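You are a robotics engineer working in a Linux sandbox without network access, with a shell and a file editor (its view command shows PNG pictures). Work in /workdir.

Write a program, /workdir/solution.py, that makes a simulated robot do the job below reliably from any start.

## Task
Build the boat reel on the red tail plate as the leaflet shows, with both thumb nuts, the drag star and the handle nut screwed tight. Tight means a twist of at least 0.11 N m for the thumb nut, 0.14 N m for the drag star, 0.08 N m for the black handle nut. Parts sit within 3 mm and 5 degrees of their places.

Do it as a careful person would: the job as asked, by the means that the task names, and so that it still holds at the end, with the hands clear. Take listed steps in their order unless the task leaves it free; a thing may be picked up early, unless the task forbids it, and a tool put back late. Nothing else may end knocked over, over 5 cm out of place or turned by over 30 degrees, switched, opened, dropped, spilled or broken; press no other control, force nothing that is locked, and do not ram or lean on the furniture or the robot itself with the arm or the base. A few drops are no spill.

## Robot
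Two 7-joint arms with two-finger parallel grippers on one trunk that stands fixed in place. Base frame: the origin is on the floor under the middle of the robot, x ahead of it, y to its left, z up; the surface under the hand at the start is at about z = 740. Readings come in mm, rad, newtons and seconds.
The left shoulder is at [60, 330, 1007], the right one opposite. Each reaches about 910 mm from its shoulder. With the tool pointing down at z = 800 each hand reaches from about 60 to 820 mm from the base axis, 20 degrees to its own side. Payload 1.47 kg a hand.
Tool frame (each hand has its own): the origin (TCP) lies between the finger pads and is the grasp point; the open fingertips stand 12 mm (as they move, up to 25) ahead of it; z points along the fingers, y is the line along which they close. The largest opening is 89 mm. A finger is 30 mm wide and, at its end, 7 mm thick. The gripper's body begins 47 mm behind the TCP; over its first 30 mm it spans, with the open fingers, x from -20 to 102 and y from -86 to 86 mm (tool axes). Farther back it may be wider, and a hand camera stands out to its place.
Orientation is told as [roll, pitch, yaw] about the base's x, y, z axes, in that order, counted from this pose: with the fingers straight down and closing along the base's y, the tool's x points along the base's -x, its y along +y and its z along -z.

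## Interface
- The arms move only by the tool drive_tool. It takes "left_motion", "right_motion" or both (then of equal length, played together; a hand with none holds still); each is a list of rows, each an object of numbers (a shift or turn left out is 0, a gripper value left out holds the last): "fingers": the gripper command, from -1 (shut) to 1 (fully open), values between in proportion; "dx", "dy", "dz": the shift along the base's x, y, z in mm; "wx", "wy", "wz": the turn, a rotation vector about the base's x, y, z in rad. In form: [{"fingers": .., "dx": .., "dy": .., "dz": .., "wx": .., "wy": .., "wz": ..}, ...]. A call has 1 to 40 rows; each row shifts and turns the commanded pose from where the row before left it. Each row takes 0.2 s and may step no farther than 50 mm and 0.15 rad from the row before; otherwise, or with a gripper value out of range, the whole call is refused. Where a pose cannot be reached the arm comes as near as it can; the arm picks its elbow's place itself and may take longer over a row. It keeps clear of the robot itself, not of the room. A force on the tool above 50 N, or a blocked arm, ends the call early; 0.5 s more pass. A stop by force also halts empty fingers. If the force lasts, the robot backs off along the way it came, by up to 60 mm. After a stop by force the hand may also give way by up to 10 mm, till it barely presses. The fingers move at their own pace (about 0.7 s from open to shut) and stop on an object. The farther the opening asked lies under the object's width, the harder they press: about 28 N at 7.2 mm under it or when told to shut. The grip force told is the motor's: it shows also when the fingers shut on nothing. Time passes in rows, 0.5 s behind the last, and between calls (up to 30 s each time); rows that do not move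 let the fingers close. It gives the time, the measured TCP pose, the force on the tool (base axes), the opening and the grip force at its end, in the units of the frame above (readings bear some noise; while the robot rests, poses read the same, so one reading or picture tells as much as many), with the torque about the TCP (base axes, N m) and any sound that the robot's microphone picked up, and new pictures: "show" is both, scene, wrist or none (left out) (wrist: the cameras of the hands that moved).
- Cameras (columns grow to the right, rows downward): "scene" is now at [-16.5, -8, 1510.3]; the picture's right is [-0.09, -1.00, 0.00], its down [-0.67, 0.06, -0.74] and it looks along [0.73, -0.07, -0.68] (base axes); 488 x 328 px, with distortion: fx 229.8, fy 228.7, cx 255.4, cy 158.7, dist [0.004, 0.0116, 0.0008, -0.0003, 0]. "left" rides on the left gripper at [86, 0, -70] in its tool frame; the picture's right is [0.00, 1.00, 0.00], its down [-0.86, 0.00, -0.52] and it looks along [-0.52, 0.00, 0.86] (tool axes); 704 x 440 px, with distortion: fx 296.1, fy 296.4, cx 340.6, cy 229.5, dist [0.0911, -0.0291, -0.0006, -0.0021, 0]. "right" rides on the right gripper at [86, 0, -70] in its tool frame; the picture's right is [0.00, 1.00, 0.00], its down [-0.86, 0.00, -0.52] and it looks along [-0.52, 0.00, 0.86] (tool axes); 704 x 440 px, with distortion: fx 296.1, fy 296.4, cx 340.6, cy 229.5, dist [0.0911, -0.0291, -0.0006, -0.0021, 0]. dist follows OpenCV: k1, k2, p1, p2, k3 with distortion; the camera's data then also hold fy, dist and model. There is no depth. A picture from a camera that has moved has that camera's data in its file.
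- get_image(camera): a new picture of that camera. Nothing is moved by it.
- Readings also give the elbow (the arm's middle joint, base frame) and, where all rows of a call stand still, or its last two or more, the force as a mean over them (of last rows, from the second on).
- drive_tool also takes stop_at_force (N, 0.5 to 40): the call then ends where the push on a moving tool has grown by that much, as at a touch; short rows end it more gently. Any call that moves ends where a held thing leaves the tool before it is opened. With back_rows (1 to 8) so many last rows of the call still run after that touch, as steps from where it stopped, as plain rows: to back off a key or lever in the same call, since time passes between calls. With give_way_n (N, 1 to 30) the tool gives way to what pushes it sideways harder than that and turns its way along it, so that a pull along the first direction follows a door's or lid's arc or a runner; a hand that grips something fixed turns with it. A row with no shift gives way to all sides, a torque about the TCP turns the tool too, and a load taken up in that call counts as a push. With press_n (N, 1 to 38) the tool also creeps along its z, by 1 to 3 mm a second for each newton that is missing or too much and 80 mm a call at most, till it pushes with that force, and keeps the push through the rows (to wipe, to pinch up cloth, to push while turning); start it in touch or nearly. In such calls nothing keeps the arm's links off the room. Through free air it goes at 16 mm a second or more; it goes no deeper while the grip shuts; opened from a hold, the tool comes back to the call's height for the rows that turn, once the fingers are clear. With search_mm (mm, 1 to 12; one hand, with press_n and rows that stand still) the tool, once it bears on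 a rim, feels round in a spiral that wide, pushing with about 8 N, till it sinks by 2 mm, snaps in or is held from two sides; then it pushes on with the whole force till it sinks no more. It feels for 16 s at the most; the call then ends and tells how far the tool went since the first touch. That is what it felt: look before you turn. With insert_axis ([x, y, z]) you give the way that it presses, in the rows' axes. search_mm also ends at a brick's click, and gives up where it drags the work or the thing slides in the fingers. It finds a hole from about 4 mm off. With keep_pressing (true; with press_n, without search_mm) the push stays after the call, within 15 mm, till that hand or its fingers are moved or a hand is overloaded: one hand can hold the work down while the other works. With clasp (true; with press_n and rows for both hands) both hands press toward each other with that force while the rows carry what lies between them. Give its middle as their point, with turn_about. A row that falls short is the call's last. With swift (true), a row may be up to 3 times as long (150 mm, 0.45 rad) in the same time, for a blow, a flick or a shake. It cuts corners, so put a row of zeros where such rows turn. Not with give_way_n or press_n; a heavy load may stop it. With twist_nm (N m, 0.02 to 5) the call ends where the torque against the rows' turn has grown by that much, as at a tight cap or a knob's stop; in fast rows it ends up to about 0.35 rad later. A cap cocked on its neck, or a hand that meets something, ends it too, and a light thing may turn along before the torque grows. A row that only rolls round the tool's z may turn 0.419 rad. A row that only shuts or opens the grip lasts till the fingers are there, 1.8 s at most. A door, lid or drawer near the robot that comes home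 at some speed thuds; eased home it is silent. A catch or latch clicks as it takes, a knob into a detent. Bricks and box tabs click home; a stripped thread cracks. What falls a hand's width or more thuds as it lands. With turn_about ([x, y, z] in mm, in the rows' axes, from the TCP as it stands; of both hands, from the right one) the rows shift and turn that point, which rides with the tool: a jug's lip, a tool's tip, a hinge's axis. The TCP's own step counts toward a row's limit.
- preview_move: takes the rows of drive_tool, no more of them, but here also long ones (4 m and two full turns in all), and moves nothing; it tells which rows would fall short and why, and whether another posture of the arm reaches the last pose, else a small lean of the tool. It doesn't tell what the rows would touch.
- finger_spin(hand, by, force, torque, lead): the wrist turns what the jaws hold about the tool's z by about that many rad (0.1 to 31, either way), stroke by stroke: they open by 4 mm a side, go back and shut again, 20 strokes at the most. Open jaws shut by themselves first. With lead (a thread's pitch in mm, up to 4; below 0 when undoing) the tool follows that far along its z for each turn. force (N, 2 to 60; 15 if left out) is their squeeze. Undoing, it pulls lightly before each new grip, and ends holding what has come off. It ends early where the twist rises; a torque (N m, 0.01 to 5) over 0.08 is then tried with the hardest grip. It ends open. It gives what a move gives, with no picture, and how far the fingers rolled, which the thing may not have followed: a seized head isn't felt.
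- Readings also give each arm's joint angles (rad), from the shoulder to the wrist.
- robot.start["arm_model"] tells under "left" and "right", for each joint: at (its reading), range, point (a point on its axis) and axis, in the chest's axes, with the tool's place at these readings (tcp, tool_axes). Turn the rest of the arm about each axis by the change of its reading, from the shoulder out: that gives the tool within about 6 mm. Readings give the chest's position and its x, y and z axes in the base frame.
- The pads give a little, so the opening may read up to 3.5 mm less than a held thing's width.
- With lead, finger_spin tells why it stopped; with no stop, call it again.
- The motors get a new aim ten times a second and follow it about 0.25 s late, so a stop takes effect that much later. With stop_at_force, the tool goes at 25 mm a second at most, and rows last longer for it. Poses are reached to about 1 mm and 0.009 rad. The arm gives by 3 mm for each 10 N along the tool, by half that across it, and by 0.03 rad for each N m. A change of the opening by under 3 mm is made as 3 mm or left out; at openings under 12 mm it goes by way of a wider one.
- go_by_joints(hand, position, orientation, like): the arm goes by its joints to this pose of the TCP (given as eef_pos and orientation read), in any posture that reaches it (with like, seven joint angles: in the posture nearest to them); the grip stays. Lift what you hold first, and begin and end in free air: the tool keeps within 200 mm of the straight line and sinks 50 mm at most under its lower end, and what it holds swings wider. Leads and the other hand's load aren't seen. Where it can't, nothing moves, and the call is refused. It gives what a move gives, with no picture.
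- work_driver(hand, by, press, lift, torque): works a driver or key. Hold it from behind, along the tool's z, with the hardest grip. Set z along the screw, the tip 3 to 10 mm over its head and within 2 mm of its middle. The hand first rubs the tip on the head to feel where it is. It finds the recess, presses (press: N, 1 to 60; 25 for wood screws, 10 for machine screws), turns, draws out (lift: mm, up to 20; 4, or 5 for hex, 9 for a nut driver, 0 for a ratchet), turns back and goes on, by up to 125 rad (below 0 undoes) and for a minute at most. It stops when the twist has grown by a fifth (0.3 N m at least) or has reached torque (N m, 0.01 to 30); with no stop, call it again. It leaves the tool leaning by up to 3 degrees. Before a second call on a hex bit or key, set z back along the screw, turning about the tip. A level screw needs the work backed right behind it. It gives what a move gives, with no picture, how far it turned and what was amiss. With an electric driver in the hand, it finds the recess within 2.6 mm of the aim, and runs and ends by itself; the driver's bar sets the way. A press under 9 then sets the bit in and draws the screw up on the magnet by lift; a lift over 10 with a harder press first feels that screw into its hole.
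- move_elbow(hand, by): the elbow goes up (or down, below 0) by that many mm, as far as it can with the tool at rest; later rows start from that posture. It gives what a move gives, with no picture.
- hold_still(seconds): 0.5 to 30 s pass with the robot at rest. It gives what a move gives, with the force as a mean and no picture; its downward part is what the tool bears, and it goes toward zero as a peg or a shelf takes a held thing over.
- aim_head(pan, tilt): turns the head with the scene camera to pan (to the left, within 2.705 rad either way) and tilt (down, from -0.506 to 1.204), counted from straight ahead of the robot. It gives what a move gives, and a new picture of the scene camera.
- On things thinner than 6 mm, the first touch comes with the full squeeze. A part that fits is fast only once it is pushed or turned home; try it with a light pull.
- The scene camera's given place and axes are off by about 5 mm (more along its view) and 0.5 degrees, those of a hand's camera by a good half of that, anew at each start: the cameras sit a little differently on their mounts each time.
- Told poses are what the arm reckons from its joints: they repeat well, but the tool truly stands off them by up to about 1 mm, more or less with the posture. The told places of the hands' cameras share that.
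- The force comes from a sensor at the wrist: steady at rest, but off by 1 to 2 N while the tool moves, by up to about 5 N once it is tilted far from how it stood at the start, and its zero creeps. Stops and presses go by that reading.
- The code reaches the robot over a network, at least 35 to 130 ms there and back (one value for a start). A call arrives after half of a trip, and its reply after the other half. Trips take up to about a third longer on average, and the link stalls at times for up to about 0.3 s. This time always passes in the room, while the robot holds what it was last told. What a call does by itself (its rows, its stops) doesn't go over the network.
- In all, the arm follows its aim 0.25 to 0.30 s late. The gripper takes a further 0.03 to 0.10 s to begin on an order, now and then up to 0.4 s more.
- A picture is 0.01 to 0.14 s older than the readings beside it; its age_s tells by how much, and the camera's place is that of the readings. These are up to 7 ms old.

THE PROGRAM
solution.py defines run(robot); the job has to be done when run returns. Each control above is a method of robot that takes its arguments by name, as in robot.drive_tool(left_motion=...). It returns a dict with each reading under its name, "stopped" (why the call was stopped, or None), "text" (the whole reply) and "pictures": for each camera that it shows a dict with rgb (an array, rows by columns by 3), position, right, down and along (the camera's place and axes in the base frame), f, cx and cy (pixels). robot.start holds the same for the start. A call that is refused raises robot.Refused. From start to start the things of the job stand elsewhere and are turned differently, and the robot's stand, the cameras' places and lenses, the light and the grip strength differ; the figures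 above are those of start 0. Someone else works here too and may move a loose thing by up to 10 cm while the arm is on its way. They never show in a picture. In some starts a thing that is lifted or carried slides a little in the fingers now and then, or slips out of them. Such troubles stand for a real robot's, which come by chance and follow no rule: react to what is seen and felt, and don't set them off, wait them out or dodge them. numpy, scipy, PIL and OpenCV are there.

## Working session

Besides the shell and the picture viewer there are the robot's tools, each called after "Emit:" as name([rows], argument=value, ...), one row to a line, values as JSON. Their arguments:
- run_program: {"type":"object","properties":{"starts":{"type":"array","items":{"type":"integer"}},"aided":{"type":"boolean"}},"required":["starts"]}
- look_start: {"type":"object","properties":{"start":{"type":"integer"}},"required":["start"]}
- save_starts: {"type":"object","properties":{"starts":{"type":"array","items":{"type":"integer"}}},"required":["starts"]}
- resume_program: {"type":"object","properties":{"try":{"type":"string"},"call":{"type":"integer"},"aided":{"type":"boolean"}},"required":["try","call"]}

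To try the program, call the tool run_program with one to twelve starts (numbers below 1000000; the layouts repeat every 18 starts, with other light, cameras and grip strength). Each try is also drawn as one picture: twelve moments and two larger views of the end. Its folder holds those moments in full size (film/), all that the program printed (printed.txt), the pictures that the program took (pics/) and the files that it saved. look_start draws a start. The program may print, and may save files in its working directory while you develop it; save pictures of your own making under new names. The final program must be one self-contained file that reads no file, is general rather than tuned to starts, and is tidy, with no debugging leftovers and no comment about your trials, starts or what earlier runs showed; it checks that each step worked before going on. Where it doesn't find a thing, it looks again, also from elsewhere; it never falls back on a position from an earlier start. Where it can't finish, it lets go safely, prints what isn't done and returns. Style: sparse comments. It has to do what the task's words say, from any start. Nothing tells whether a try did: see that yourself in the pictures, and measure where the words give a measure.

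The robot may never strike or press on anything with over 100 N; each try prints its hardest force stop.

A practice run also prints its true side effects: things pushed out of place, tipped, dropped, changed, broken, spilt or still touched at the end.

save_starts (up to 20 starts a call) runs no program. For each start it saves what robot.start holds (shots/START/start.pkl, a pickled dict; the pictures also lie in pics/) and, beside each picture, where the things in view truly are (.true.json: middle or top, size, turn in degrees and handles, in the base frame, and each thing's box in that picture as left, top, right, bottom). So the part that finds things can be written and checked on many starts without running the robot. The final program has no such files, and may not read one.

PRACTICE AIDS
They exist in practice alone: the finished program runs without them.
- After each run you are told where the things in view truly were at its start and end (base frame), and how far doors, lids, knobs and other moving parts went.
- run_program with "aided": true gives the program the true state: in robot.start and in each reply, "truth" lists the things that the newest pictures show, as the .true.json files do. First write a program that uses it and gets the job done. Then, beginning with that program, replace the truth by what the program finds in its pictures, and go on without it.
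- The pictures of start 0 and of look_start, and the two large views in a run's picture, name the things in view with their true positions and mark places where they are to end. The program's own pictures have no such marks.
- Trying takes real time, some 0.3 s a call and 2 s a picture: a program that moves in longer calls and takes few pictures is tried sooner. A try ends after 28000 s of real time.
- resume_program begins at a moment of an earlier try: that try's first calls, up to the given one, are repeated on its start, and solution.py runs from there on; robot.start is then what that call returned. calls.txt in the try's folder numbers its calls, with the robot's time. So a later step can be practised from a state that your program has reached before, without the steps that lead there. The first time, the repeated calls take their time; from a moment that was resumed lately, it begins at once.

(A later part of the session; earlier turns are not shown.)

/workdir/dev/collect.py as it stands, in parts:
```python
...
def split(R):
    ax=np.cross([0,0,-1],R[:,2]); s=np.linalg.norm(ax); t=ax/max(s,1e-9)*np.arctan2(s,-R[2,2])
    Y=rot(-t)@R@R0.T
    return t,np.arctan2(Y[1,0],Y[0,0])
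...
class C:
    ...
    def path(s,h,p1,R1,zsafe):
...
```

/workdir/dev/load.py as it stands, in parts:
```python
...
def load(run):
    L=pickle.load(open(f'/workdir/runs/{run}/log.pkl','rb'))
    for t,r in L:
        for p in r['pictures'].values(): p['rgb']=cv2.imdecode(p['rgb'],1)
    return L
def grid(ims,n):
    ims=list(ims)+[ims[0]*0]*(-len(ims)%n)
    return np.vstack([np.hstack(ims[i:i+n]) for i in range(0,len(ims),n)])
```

View /workdir/v/m.png

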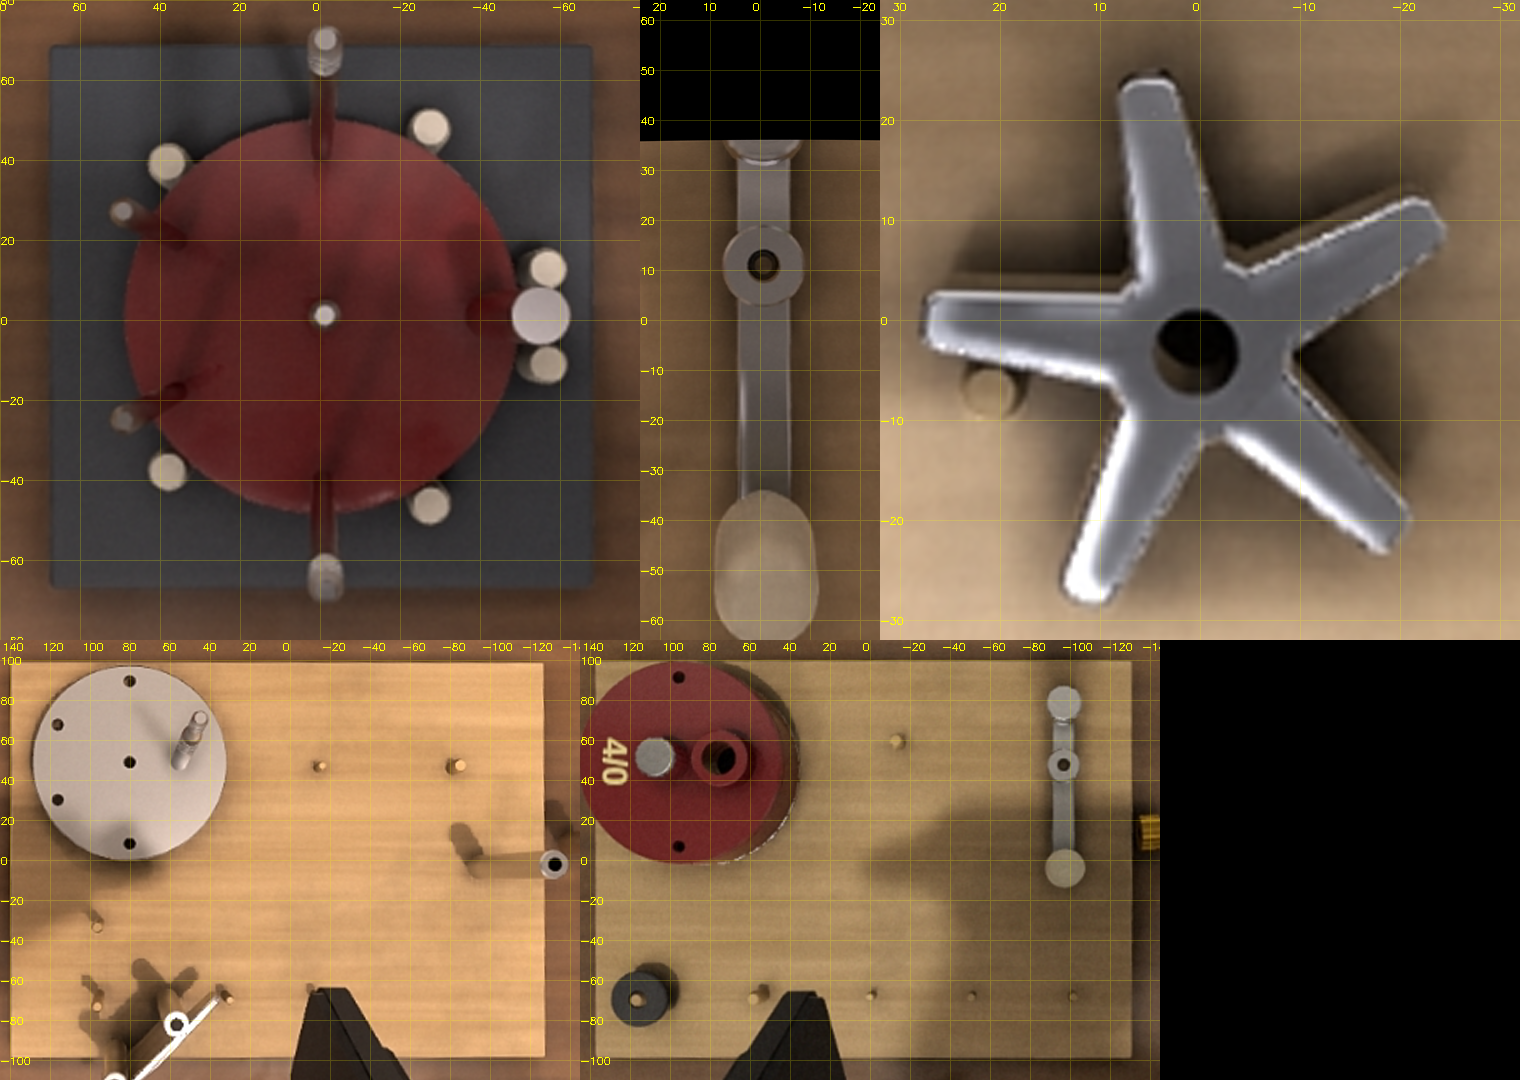

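```bash
cd /workdir; ls; ls dev runs
```

```text
alltrue.txt
dev
pics
runs
shots
solution.py
start0
v
dev:
__pycache__
a1.py
cam0.py
collect.py
load.py
side.py
up.py
xp.py

runs:
002_start1
003_start0
004_start0
005_start0
005_start2
005_start4
005_start6
006_start13
006_start9
007_start0
007_start1
007_start14
007_start15
007_start17
007_start2
007_start3
007_start4
007_start5
007_start7
007_start8
007_start9
008_start14
```

```bash
cd /workdir; cat dev/collect.py; cat dev/load.py dev/cam0.py dev/side.py dev/up.py
```

```text
import numpy as np, pickle, cv2, time
from scipy.spatial.transform import Rotation as Rot
R0=np.diag([-1.,1,-1]); SH={'left':np.array([60,330,1007.]),'right':np.array([60,-330,1007.])}
def rot(v): return Rot.from_rotvec(v).as_matrix()
def rz(a): return rot([0,0,a])
def ori(yaw,pitch): return rz(yaw)@rot([0,-pitch,0])@R0
def split(R):
    ax=np.cross([0,0,-1],R[:,2]); s=np.linalg.norm(ax); t=ax/max(s,1e-9)*np.arctan2(s,-R[2,2])
    Y=rot(-t)@R@R0.T
    return t,np.arctan2(Y[1,0],Y[0,0])
def wrist(h,p,R):
    v=(SH[h]-(p-247*R[:,2]))@R
    return np.hypot(v[2],np.hypot(v[0],v[1])-76), np.arctan2(v[1],v[0])%(2*np.pi)
BOX=np.array([[-15,15,-58,58,-47,13],[-33,33,-86,86,-300,-40],[-58,112,-19,19,-300,-52]],float)
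def clear(p,R,pts):
    q=(pts-p)@R; d=1e9
    for b in BOX:
        e=np.maximum(np.maximum(b[0::2]-q,q-b[1::2]),0); d=min(d,np.sqrt((e**2).sum(1).min()))
    return d
class C:
    def __init__(s,robot):
        s.robot=robot; s.r=robot.start; s.log=[]; s.f=open('log.txt','w'); s.keep('start',robot.start)
    def keep(s,tag,r):
        r=dict(r); r['pictures']={c:{**p,'rgb':cv2.imencode('.png',p['rgb'])[1]} for c,p in r.get('pictures',{}).items()}
        s.log.append((tag,r))
    def pose(s,h): return np.array(s.r[h+'_eef_pos']), Rot.from_euler('xyz',s.r[h+'_orientation']).as_matrix()@R0
    def path(s,h,p1,R1,zsafe):
        p0,Ra=s.pose(h); t0,y0=split(Ra); t1,y1=split(R1)
        j=s.r[h+'_joint angles'][6]; psi=np.pi+(j if h=='left' else -j)
        m=wrist(h,p0,Ra)[1]; m+=2*np.pi*round((psi-m)/2/np.pi)
        dy=y1-y0; dy+=2*np.pi*round((wrist(h,p1,R1)[1]-m-dy)/2/np.pi)
        a=p0.copy(); b=p1.copy()
        if zsafe: a[2]=max(a[2],zsafe); b[2]=max(b[2],zsafe)
        P=[]
        def seg(pa,pb,ta,tb,ya,yb):
            n=int(np.ceil(max(np.linalg.norm(pb-pa)/65,(np.linalg.norm(tb-ta)+abs(yb-ya))/0.35,1e-3)))
            for u in np.arange(1,n+1)/n: P.append((pa+(pb-pa)*u,rot(ta+(tb-ta)*u)@rz(ya+(yb-ya)*u)@R0))
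        if a[2]>p0[2]: seg(p0,a,t0,t0,y0,y0); P.append(P[-1])
        seg(a,b,t0,t1,y0,y0+dy)
        if b[2]>p1[2]: P.append(P[-1]); seg(b,p1,t1,t1,y1,y1)
        rows=[]
        for p,R in P:
            d=p-p0; w=Rot.from_matrix(R@Ra.T).as_rotvec(); p0,Ra=p,R
            rows.append(dict(zip(['dx','dy','dz','wx','wy','wz'],map(float,[*d,*w]))))
        return rows+[{}]
    def go(s,tag,zsafe=0,show='wrist',f=1,**T):
        M={h+'_motion':s.path(h,*T[h],zsafe) for h in T}; n=max(map(len,M.values()))
        M={k:v+[{}]*(n-len(v)) for k,v in M.items()}
        for v in M.values(): v[0]={**v[0],'fingers':f}
        t=s.r['t']; s.r=r=s.robot.drive_tool(**M,swift=True,show=show); s.keep(tag,r)
        for h in T:
            p,R=s.pose(h)
            print(tag,h,n,'dt %.1f'%(r['t']-t),np.round(T[h][0]),'err',np.round(p-T[h][0],1),'%.3f'%np.linalg.norm(Rot.from_matrix(R@T[h][1].T).as_rotvec()),np.round(wrist(h,*T[h]),2),r[h+'_joint angles'],r[h+'_elbow'],r['stopped'],[l for l in r['text'].split('\n') if not l.startswith(('t:','left_','right_','chest','head','left joints','right joints'))],file=s.f,flush=True)
def campose(cam,yaw,pitch):
    R=ori(yaw,pitch); return np.array(cam)-R@[86,0,-70],R
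def run(robot):
    c=C(robot)
    try:
        park={h:campose([380,sg*420,1040],np.pi,-0.3) for h,sg in (('left',1),('right',-1))}
        c.go('park',show='both',**park)
        T={}
        def upd():
            for t in c.r['truth']:
                T[t['name'],tuple(np.round(np.array(t['centre'])/20))]=t
        upd()
        w=[t for t in T.values() if 'washer' in t['name']][0]['centre']
        J=np.array([np.round((w[0]+48-40)/50)*50+40,np.round((w[1]+140)/50)*50,0])
        for t in T.values():
            if t['name']=='tail plate': J=np.array([t['centre'][0],t['centre'][1]+6,0])
        for dx,a,b in [(-170,330,100),(-170,100,330),(-80,170,420),(-80,420,170),(10,330,100),(10,100,330),(110,170,420),(110,420,170)]:
            pt={-170:-0.15,-80:-0.33}.get(dx,-0.5)
            c.go('survey',f=1 if dx>-100 and dx<100 else -0.7,left=campose(J+[dx,a,1000],np.pi,pt),right=campose(J+[dx,-b,1000],np.pi,pt)); upd()
        for t in T.values():
            if t['name']=='tail plate': J=np.array([t['centre'][0],t['centre'][1]+6,0])
        c.go('park',show='none',**park)
        pts=[J+[140+0.3*z,y,740+z] for y in range(-260,260,15) for z in range(0,300,15)]
        for t in T.values():
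            r=max(t['size'][:2])/2
            if r<100: pts+=[[t['centre'][0]+u,t['centre'][1]+v,t['foot_top_z'][1]] for u in np.linspace(-r,r,5) for v in np.linspace(-r,r,5)]
        pts=np.array(pts,float)
        def views(h,X,d,k):
            out=[]
            for yaw in np.arange(0,2*np.pi,0.26):
              for pitch in (-0.6,-0.3,0,0.3):
                for off in (0,0.25,-0.25):
                    b=0.54+pitch+off
                    if b>1.0: continue
                    v=rz(yaw)@[np.sin(b),0,-np.cos(b)]
                    for dd in (d,d+30,d+60):
                        p,R=campose(X-dd*v,yaw,pitch); L,psi=wrist(h,p,R); L2=wrist(h,np.array([p[0],p[1],max(p[2],880)]),R)[0]
                        if max(L,L2)<635 and L>230 and 0.6<psi<5.7 and p[2]>790 and clear(p,R,pts)>20:
                            out.append((dd/60+abs(pitch)+abs(off)+abs(b-0.55),v,p,R,psi)); break
            sel=[]
            for i in range(k):
                if not out: break
                sel.append(min(out,key=lambda o:o[0]+0.15*abs(o[4]-np.pi)+sum(3*max(0,0.8-np.linalg.norm(o[1]-q[1])) for q in sel)))
            return sorted(sel,key=lambda o:o[4])
        for h in ('left','right'):
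            for o in views(h,J+[0,0,780],180,5): c.go('reel',880,**{h:o[2:4]})
            todo=[t for t in T.values() if 'board' not in t['name'] and 'jig' not in t['name'] and 'tail' not in t['name'] and (t['centre'][1]>0)==(h=='left')]
            for i,t in enumerate(sorted(todo,key=lambda t:abs(t['centre'][1]))):
                V=views(h,np.array(t['centre']),150,3 if t['tilt'] or 'foot' in t['name'] else 2)
                for o in V[::1 if i%2 else -1]: c.go(t['name']+'@%d,%d,%d'%tuple(t['centre']),880,**{h:o[2:4]})
            c.go('park',900,show='none',**{h:park[h]})
    finally:
        pickle.dump(c.log,open('log.pkl','wb'))
import pickle,cv2,numpy as np
def load(run):
    L=pickle.load(open(f'/workdir/runs/{run}/log.pkl','rb'))
    for t,r in L:
        for p in r['pictures'].values(): p['rgb']=cv2.imdecode(p['rgb'],1)
    return L
def grid(ims,n):
    ims=list(ims)+[ims[0]*0]*(-len(ims)%n)
    return np.vstack([np.hstack(ims[i:i+n]) for i in range(0,len(ims),n)])
import numpy as np,cv2
def KC(p):
    return np.array([[p['f'],0,p['cx']],[0,p['fy'],p['cy']],[0,0,1]]),np.array([p['right'],p['down'],p['along']]).T
def proj(p,X):
    K,C=KC(p); c=(np.asarray(X,float).reshape(-1,3)-p['position'])@C
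    uv=cv2.projectPoints(c,np.zeros(3),np.zeros(3),K,np.array(p['dist']))[0][:,0]
    uv[c[:,2]<1]=-1e4
    return uv
def ortho(p,z,x0,x1,y0,y1,res):
    xs=np.arange(x1,x0,-res); ys=np.arange(y1,y0,-res)
    X,Y=np.meshgrid(xs,ys,indexing='ij')
    uv=proj(p,np.c_[X.ravel(),Y.ravel(),np.full(X.size,z)]).reshape(*X.shape,2).astype(np.float32)
    return cv2.remap(p['rgb'],uv[...,0],uv[...,1],cv2.INTER_CUBIC)
import sys; sys.path.insert(0,'/workdir/dev')
from cam0 import *; from load import *
def side(p,X,w,z0,z1,res,gain=None):
    d=np.array(X[:2])-p['position'][:2]; d/=np.linalg.norm(d); r=np.array([d[1],-d[0]])
    us=np.arange(-w,w,res); zs=np.arange(z1,z0,-res); Z,U=np.meshgrid(zs,us,indexing='ij')
    P=np.c_[X[0]+U.ravel()*r[0],X[1]+U.ravel()*r[1],Z.ravel()]
    uv=proj(p,P).reshape(*Z.shape,2).astype(np.float32)
    im=cv2.remap(p['rgb'],uv[...,0],uv[...,1],cv2.INTER_CUBIC)[:,:,::-1].copy()
    for z in range(int(z0/10+1)*10,int(z1),10):
        y=int((z1-z)/res); cv2.line(im,(0,y),(12,y),(0,255,255)); cv2.putText(im,str(z),(14,y+4),0,0.4,(0,255,255))
    for u in range(-int(w/10)*10,int(w),10):
        x=int((u+w)/res); cv2.line(im,(x,0),(x,10),(0,255,255))
    return im
import sys,cv2
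# up.py in out scale [x0 y0 x1 y1]  (rotates 180; crop in rotated coordinates)
im=cv2.imread(sys.argv[1]); im=cv2.rotate(im,cv2.ROTATE_180)
if len(sys.argv)>4:
    x0,y0,x1,y1=map(int,sys.argv[4:8]); im=im[y0:y1,x0:x1]
s=float(sys.argv[3])
cv2.imwrite(sys.argv[2],cv2.resize(im,None,fx=s,fy=s,interpolation=cv2.INTER_CUBIC))
```

```bash
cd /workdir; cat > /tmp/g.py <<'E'
import sys; sys.path.insert(0,'/workdir/dev')
from load import *
L=load('007_start4')
print([ (i,t) for i,(t,r) in enumerate(L)])
ims=[cv2.rotate(p['rgb'],cv2.ROTATE_180)[:,:,::-1] if 0 else p['rgb'][:,:,::-1] for t,r in L if t=='survey' for p in r['pictures'].values()]
cv2.imwrite('v/a.png',grid(ims[4:10],2))
E
python /tmp/g.py; grep -A22 -m1 "" alltrue.txt | head -30
```

```text
[(0, 'start'), (1, 'park'), (2, 'survey'), (3, 'survey'), (4, 'survey'), (5, 'survey'), (6, 'survey'), (7, 'survey'), (8, 'survey'), (9, 'survey'), (10, 'park'), (11, 'reel'), (12, 'reel'), (13, 'reel'), (14, 'reel'), (15, 'reel'), (16, 'frame pillar@764,42,762'), (17, 'frame pillar@764,42,762'), (18, 'frame pillar@523,121,762'), (19, 'frame pillar@523,121,762'), (20, 'yellow spool@583,131,773'), (21, 'yellow spool@583,131,773'), (22, 'reel foot@553,287,759'), (23, 'reel foot@553,287,759'), (24, 'reel foot@553,287,759'), (25, 'brass main gear@873,315,744'), (26, 'brass main gear@873,315,744'), (27, 'bridge plate@706,320,794'), (28, 'bridge plate@706,320,794'), (29, 'steel pinion@800,355,746'), (30, 'steel pinion@800,355,746'), (31, 'park'), (32, 'reel'), (33, 'reel'), (34, 'reel'), (35, 'reel'), (36, 'reel'), (37, 'drag star@478,-94,744'), (38, 'drag star@478,-94,744'), (39, 'black drag washer@592,-140,760'), (40, 'black drag washer@592,-140,760'), (41, 'red side cover@708,-193,767'), (42, 'red side cover@708,-193,767'), (43, 'brass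 spacer@545,-275,755'), (44, 'brass spacer@545,-275,755'), (45, 'brass spacer@545,-275,755'), (46, 'crank handle@695,-345,769'), (47, 'crank handle@695,-345,769'), (48, 'thumb nut@741,-385,749'), (49, 'thumb nut@741,-385,749'), (50, 'thumb nut@741,-385,749'), (51, 'thumb nut@683,-399,745'), (52, 'thumb nut@683,-399,745'), (53, 'black handle nut@522,-409,748'), (54, 'black handle nut@522,-409,748'), (55, 'park')]
== start 0 [397.3, 236.9, 1070.2] [444.2, -129.0, 999.2] [0.1, -0.0, 1007.1] [-0.093, 0.742]
    black drag washer  [642, -90, 760] [27, 27, 3] yaw -90.0 tilt 0 [759.0, 762.0] 
    black handle nut   [668, -327, 760] [18, 18, 16] yaw 148.0 tilt 0 [752.0, 767.0] 
    brass main gear    [582, 319, 744] [32, 32, 8] yaw 66.0 tilt 0 [740.0, 748.0] 
    brass spacer       [756, -202, 762] [24, 24, 21] yaw 32.0 tilt 0 [752.0, 773.0] 
    bridge plate       [756, 370, 794] [94, 94, 69] yaw -90.0 tilt 0 [760.0, 829.0] 
    crank handle       [745, -295, 769] [18, 97, 34] yaw -90.0 tilt 0 [752.0, 786.0] 
    drag star          [546, -1, 744] [52, 54, 9] yaw 81.0 tilt 0 [740.0, 749.0] 
    drive board        [710, -195, 751] [270, 200, 23] yaw -90.0 tilt 0 [740.0, 763.0] 
    frame pillar       [782, 122, 762] [12, 12, 44] yaw -158.0 tilt 0 [740.0, 784.0] 
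    frame pillar       [847, 340, 762] [12, 12, 44] yaw -47.0 tilt 0 [740.0, 784.0] 
    red side cover     [754, -117, 767] [94, 94, 30] yaw -90.0 tilt 0 [752.0, 782.0] 
    reel foot          [648, 147, 752] [17, 76, 44] yaw -90.0 tilt 112 [734.0, 769.0] 
    steel pinion       [640, 487, 746] [13, 13, 12] yaw -13.0 tilt 0 [740.0, 752.0] 
    thumb nut          [576, -126, 745] [18, 18, 10] yaw 38.0 tilt 0 [740.0, 750.0] 
    thumb nut          [721, -374, 745] [18, 18, 10] yaw -134.0 tilt 0 [740.0, 750.0] 
    yellow spool       [559, 186, 761] [58, 58, 42] yaw 78.0 tilt 0 [740.0, 782.0] 
== start 1 [433.4, 162.9, 1072.7] [356.4, -162.4, 1094.4] [-0.0, 0.1, 1007.0] [-0.042, 0.916]
    black drag washer  [534, -194, 760] [27, 27, 3] yaw -88.0 tilt 0 [759.0, 762.0] 
    black handle nut   [496, -362, 748] [18, 18, 16] yaw -117.0 tilt 0 [740.0, 755.0] 
    brass main gear    [554, 70, 756] [32, 32, 8] yaw 119.0 tilt 0 [752.0, 760.0] 
    brass spacer       [653, -484, 750] [24, 24, 21] yaw -43.0 tilt 0 [740.0, 761.0] 
    bridge plate       [656, 270, 794] [94, 94, 69] yaw -90.0 tilt 0 [760.0, 829.0] 
```

View /workdir/v/a.png

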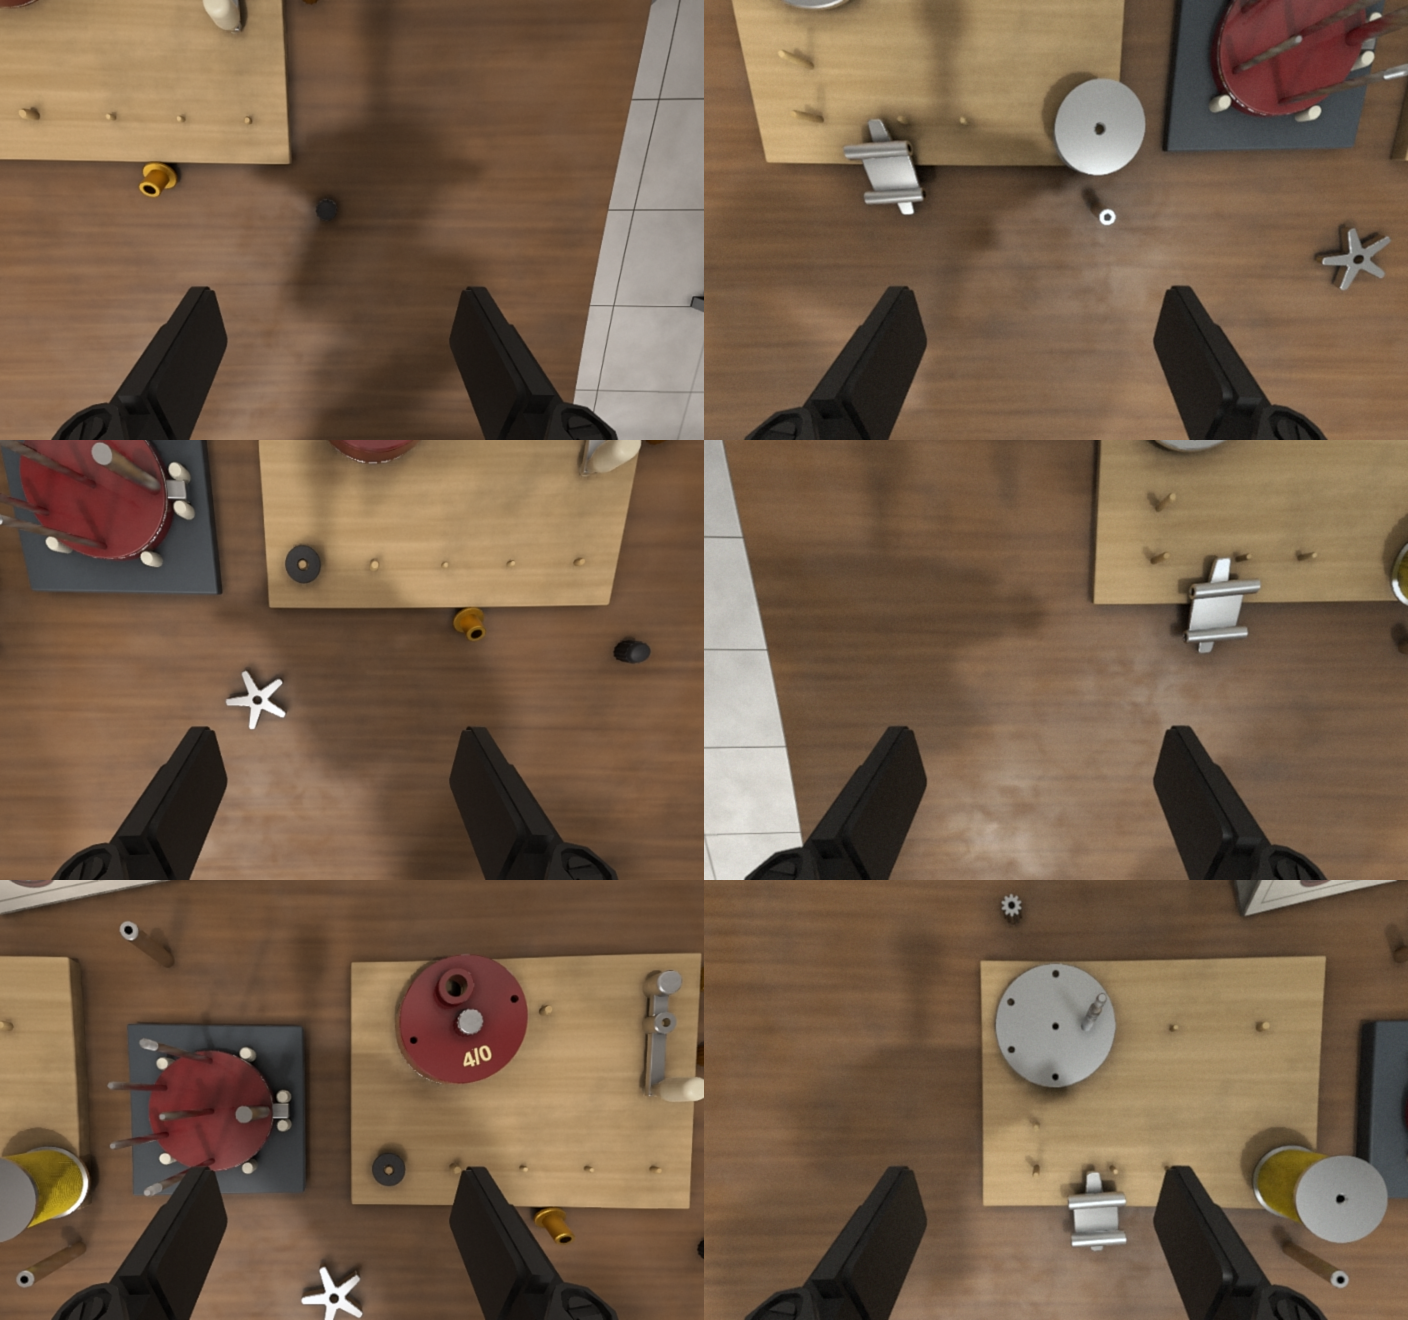

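View /workdir/start0/pics/000_scene.png

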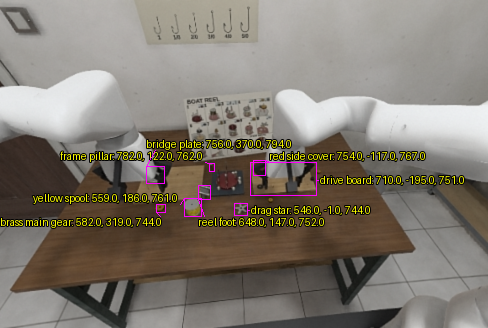

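```bash
cd /workdir; cat > /tmp/t.py <<'E'
import re
S={};s=None
for l in open('alltrue.txt'):
    if l.startswith('=='): s=int(l.split()[2]); S[s]=[]; continue
    m=re.match(r'\s+(.*?)\s+\[(.*?)\] \[(.*?)\] yaw (\S+) tilt (\S+) \[(.*?)\]',l)
    if m: S[s].append((m[1],eval(m[2]),float(m[4]),m[5],eval(m[6])))
ab={'black drag washer':'wa','black handle nut':'bn','brass main gear':'ge','brass spacer':'sp','bridge plate':'br','crank handle':'cr','drag star':'st','frame pillar':'pi','red side cover':'co','reel foot':'ft','steel pinion':'pn','thumb nut':'tn','yellow spool':'sl','tail plate':'TP','drive board':'DB','frame board':'FB'}
for s,v in S.items():
    print(s,' '.join('%s(%d,%d,%d%s)'%(ab.get(n,n),c[0],c[1],z[0]-740,'' if t in('0','None') else ' T'+t) for n,c,y,t,z in v))
E
python /tmp/t.py; tail -30 runs/007_start4/printed.txt | cut -c1-250; ls runs/007_start4
```

```text
0 wa(642,-90,19) bn(668,-327,12) ge(582,319,0) sp(756,-202,12) br(756,370,20) cr(745,-295,12) st(546,-1,0) DB(710,-195,0) pi(782,122,0) pi(847,340,0) co(754,-117,12) ft(648,147,-6 T112) pn(640,487,0) tn(576,-126,0) tn(721,-374,0) sl(559,186,0)
1 wa(534,-194,19) bn(496,-362,0) ge(554,70,12) sp(653,-484,0) br(656,270,20) cr(643,-396,12) st(567,-324,12) FB(610,195,0) pi(477,183,0) pi(701,132,12) co(647,-218,12) ft(478,256,0 T90) pn(484,-6,0) tn(337,-345,0) tn(559,-262,12) sl(749,265,0)
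2 wa(599,-124,19) bn(603,-441,0) ge(446,112,0) sp(527,-356,0) br(706,320,20) cr(703,-328,12) st(554,-274,-4 T18) pi(756,114,12) pi(777,353,0) co(711,-150,12) ft(751,205,12 T90) pn(748,81,0) TP(640,-6,12) tn(507,100,0) tn(512,-152,0) sl(623,200,12)
3 wa(642,-140,19) bn(806,-269,12) ge(719,175,12) sp(729,-95,-3 T33) br(756,320,20) cr(745,-345,12) st(668,-242,12) FB(710,245,0) pi(703,134,12) pi(862,235,0) co(637,-431,0) ft(586,234,0) pn(659,373,12) tn(577,-155,0) tn(776,-142,12) sl(568,58,0)
4 wa(592,-140,19) bn(522,-409,0) ge(873,315,0) sp(545,-275,-2 T31) br(706,320,20) cr(695,-345,12) st(478,-94,0) DB(660,-245,0) pi(523,121,0) pi(764,42,0) co(708,-193,12) ft(553,287,-1 T89) pn(800,355,0) tn(683,-399,0) tn(741,-385,-4 T90) sl(583,131,12)
5 wa(542,-190,19) bn(498,-376,0) ge(744,14,0) sp(599,-444,-1 T33) br(656,270,20) cr(645,-395,12) st(704,-324,12) DB(610,-295,0) pi(488,144,0) pi(695,87,12) co(629,-217,12) ft(479,203,0) pn(691,-23,0) tn(430,-191,0) tn(669,-469,0) sl(489,335,-3 T15)
6 wa(592,-140,19) bn(786,-90,0) ge(726,199,12) sp(771,16,0) br(706,320,20) cr(695,-345,12) st(605,-265,12) FB(660,245,0) pi(535,56,0) pi(633,154,12) co(704,-167,12) ft(522,291,0) pn(793,77,0) tn(519,-198,0) tn(607,-425,0) sl(556,417,0)
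7 wa(594,-231,19) bn(549,-459,-2 T90) ge(803,179,0) sp(517,-281,0) br(687,231,20) cr(702,-433,12) st(753,-525,0) pi(692,84,12) pi(774,-97,0) co(712,-330,12) ft(503,236,0) pn(765,-146,0) TP(640,-106,12) tn(603,-527,0) tn(683,-218,12) sl(505,-153,0)
8 wa(542,-40,19) bn(460,0,0) ge(707,276,12) sp(554,-317,0) br(656,420,20) cr(645,-245,12) st(790,-299,0) DB(610,-145,0) pi(685,95,0) pi(731,183,0) co(752,-183,0 T8) ft(476,449,0) pn(482,544,0) tn(468,-153,0) tn(730,95,0) sl(547,512,0)
9 wa(642,-190,19) bn(578,-330,-3 T164) ge(813,-96,0) sp(549,-192,0) br(756,270,20) cr(745,-395,12) st(914,-300,0) pi(706,94,12) pi(719,38,0) co(754,-217,12) ft(625,262,12) pn(705,427,0) tn(681,-488,0) tn(724,-439,-2 T90) sl(551,94,0)
10 wa(542,-190,19) bn(477,-237,0) ge(666,404,0) sp(693,-330,12) br(656,270,20) cr(645,-395,12) st(704,-461,0) DB(610,-295,0) pi(473,296,0) pi(498,349,0) co(635,-199,12) ft(622,140,12) pn(429,125,0) tn(560,-346,12) tn(582,-481,0) sl(443,51,0)
11 wa(542,-190,19) bn(669,-344,12) ge(437,150,0) sp(486,-136,0) br(656,270,20) cr(645,-395,12) st(496,-304,-3 T17) FB(610,195,0) pi(465,317,0) pi(726,200,0) co(570,-488,0) ft(551,311,12) pn(746,-17,0) tn(404,-182,0) tn(611,-250,12) sl(613,87,12)
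12 wa(592,-240,19) bn(790,-456,0) ge(492,211,0) sp(780,-340,0) br(723,208,20) cr(695,-445,12) st(499,-150,0) FB(677,133,0) pi(686,56,12) pi(707,13,12) co(715,-243,12) ft(618,29,12) pn(516,3,0) tn(506,-59,0) tn(541,-373,0) sl(545,74,0)
13 wa(542,-190,19) bn(625,-499,0) ge(456,243,0) sp(469,-259,0) br(662,265,20) cr(645,-395,12) st(675,-333,12) FB(618,189,0) pi(466,107,0) pi(481,-99,0) co(654,-217,12) ft(490,35,0 T90) pn(744,22,0) tn(464,-322,0) tn(811,-329,0) sl(599,66,12)
14 wa(542,-190,19) bn(544,-452,0) ge(745,129,0) sp(483,-322,-7 T105) br(656,270,20) cr(645,-395,12) st(726,-39,0) FB(610,195,0) pi(656,348,0) pi(682,142,12) co(654,-217,12) ft(550,359,0) pn(740,229,0) tn(481,-109,0) tn(754,-294,0) sl(461,114,0)
15 wa(594,-34,19) bn(532,-152,0) ge(769,72,0) sp(655,-340,0) br(728,424,20) cr(703,-236,12) st(424,2,0) DB(665,-137,0) pi(528,275,0) pi(660,495,0) co(559,-303,-2 T8) ft(498,210,0) pn(686,196,0) tn(696,-75,12) tn(709,-38,12) sl(510,45,0)
16 wa(542,-40,19) bn(497,-335,0) ge(821,361,0) sp(707,145,0) br(656,420,20) cr(645,-245,12) st(718,-183,-5 T23) pi(474,208,0) pi(580,305,12) co(671,-50,12) ft(474,318,0) pn(663,235,12) TP(590,94,12) tn(469,-94,0) tn(486,163,0) sl(524,524,0)
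17 wa(542,-190,19) bn(454,-150,0) ge(686,67,-4 T44) sp(721,-40,0) br(656,280,20) cr(645,-395,12) st(394,-450,0) FB(612,203,0) pi(553,60,0) pi(743,316,0) co(681,-179,-4 T13) ft(501,334,0) pn(678,116,12) tn(463,-99,0) tn(796,-335,0) sl(475,168,0)
calls.txt
film
film.png
log.pkl
log.txt
pics
printed.txt
solution.py
```

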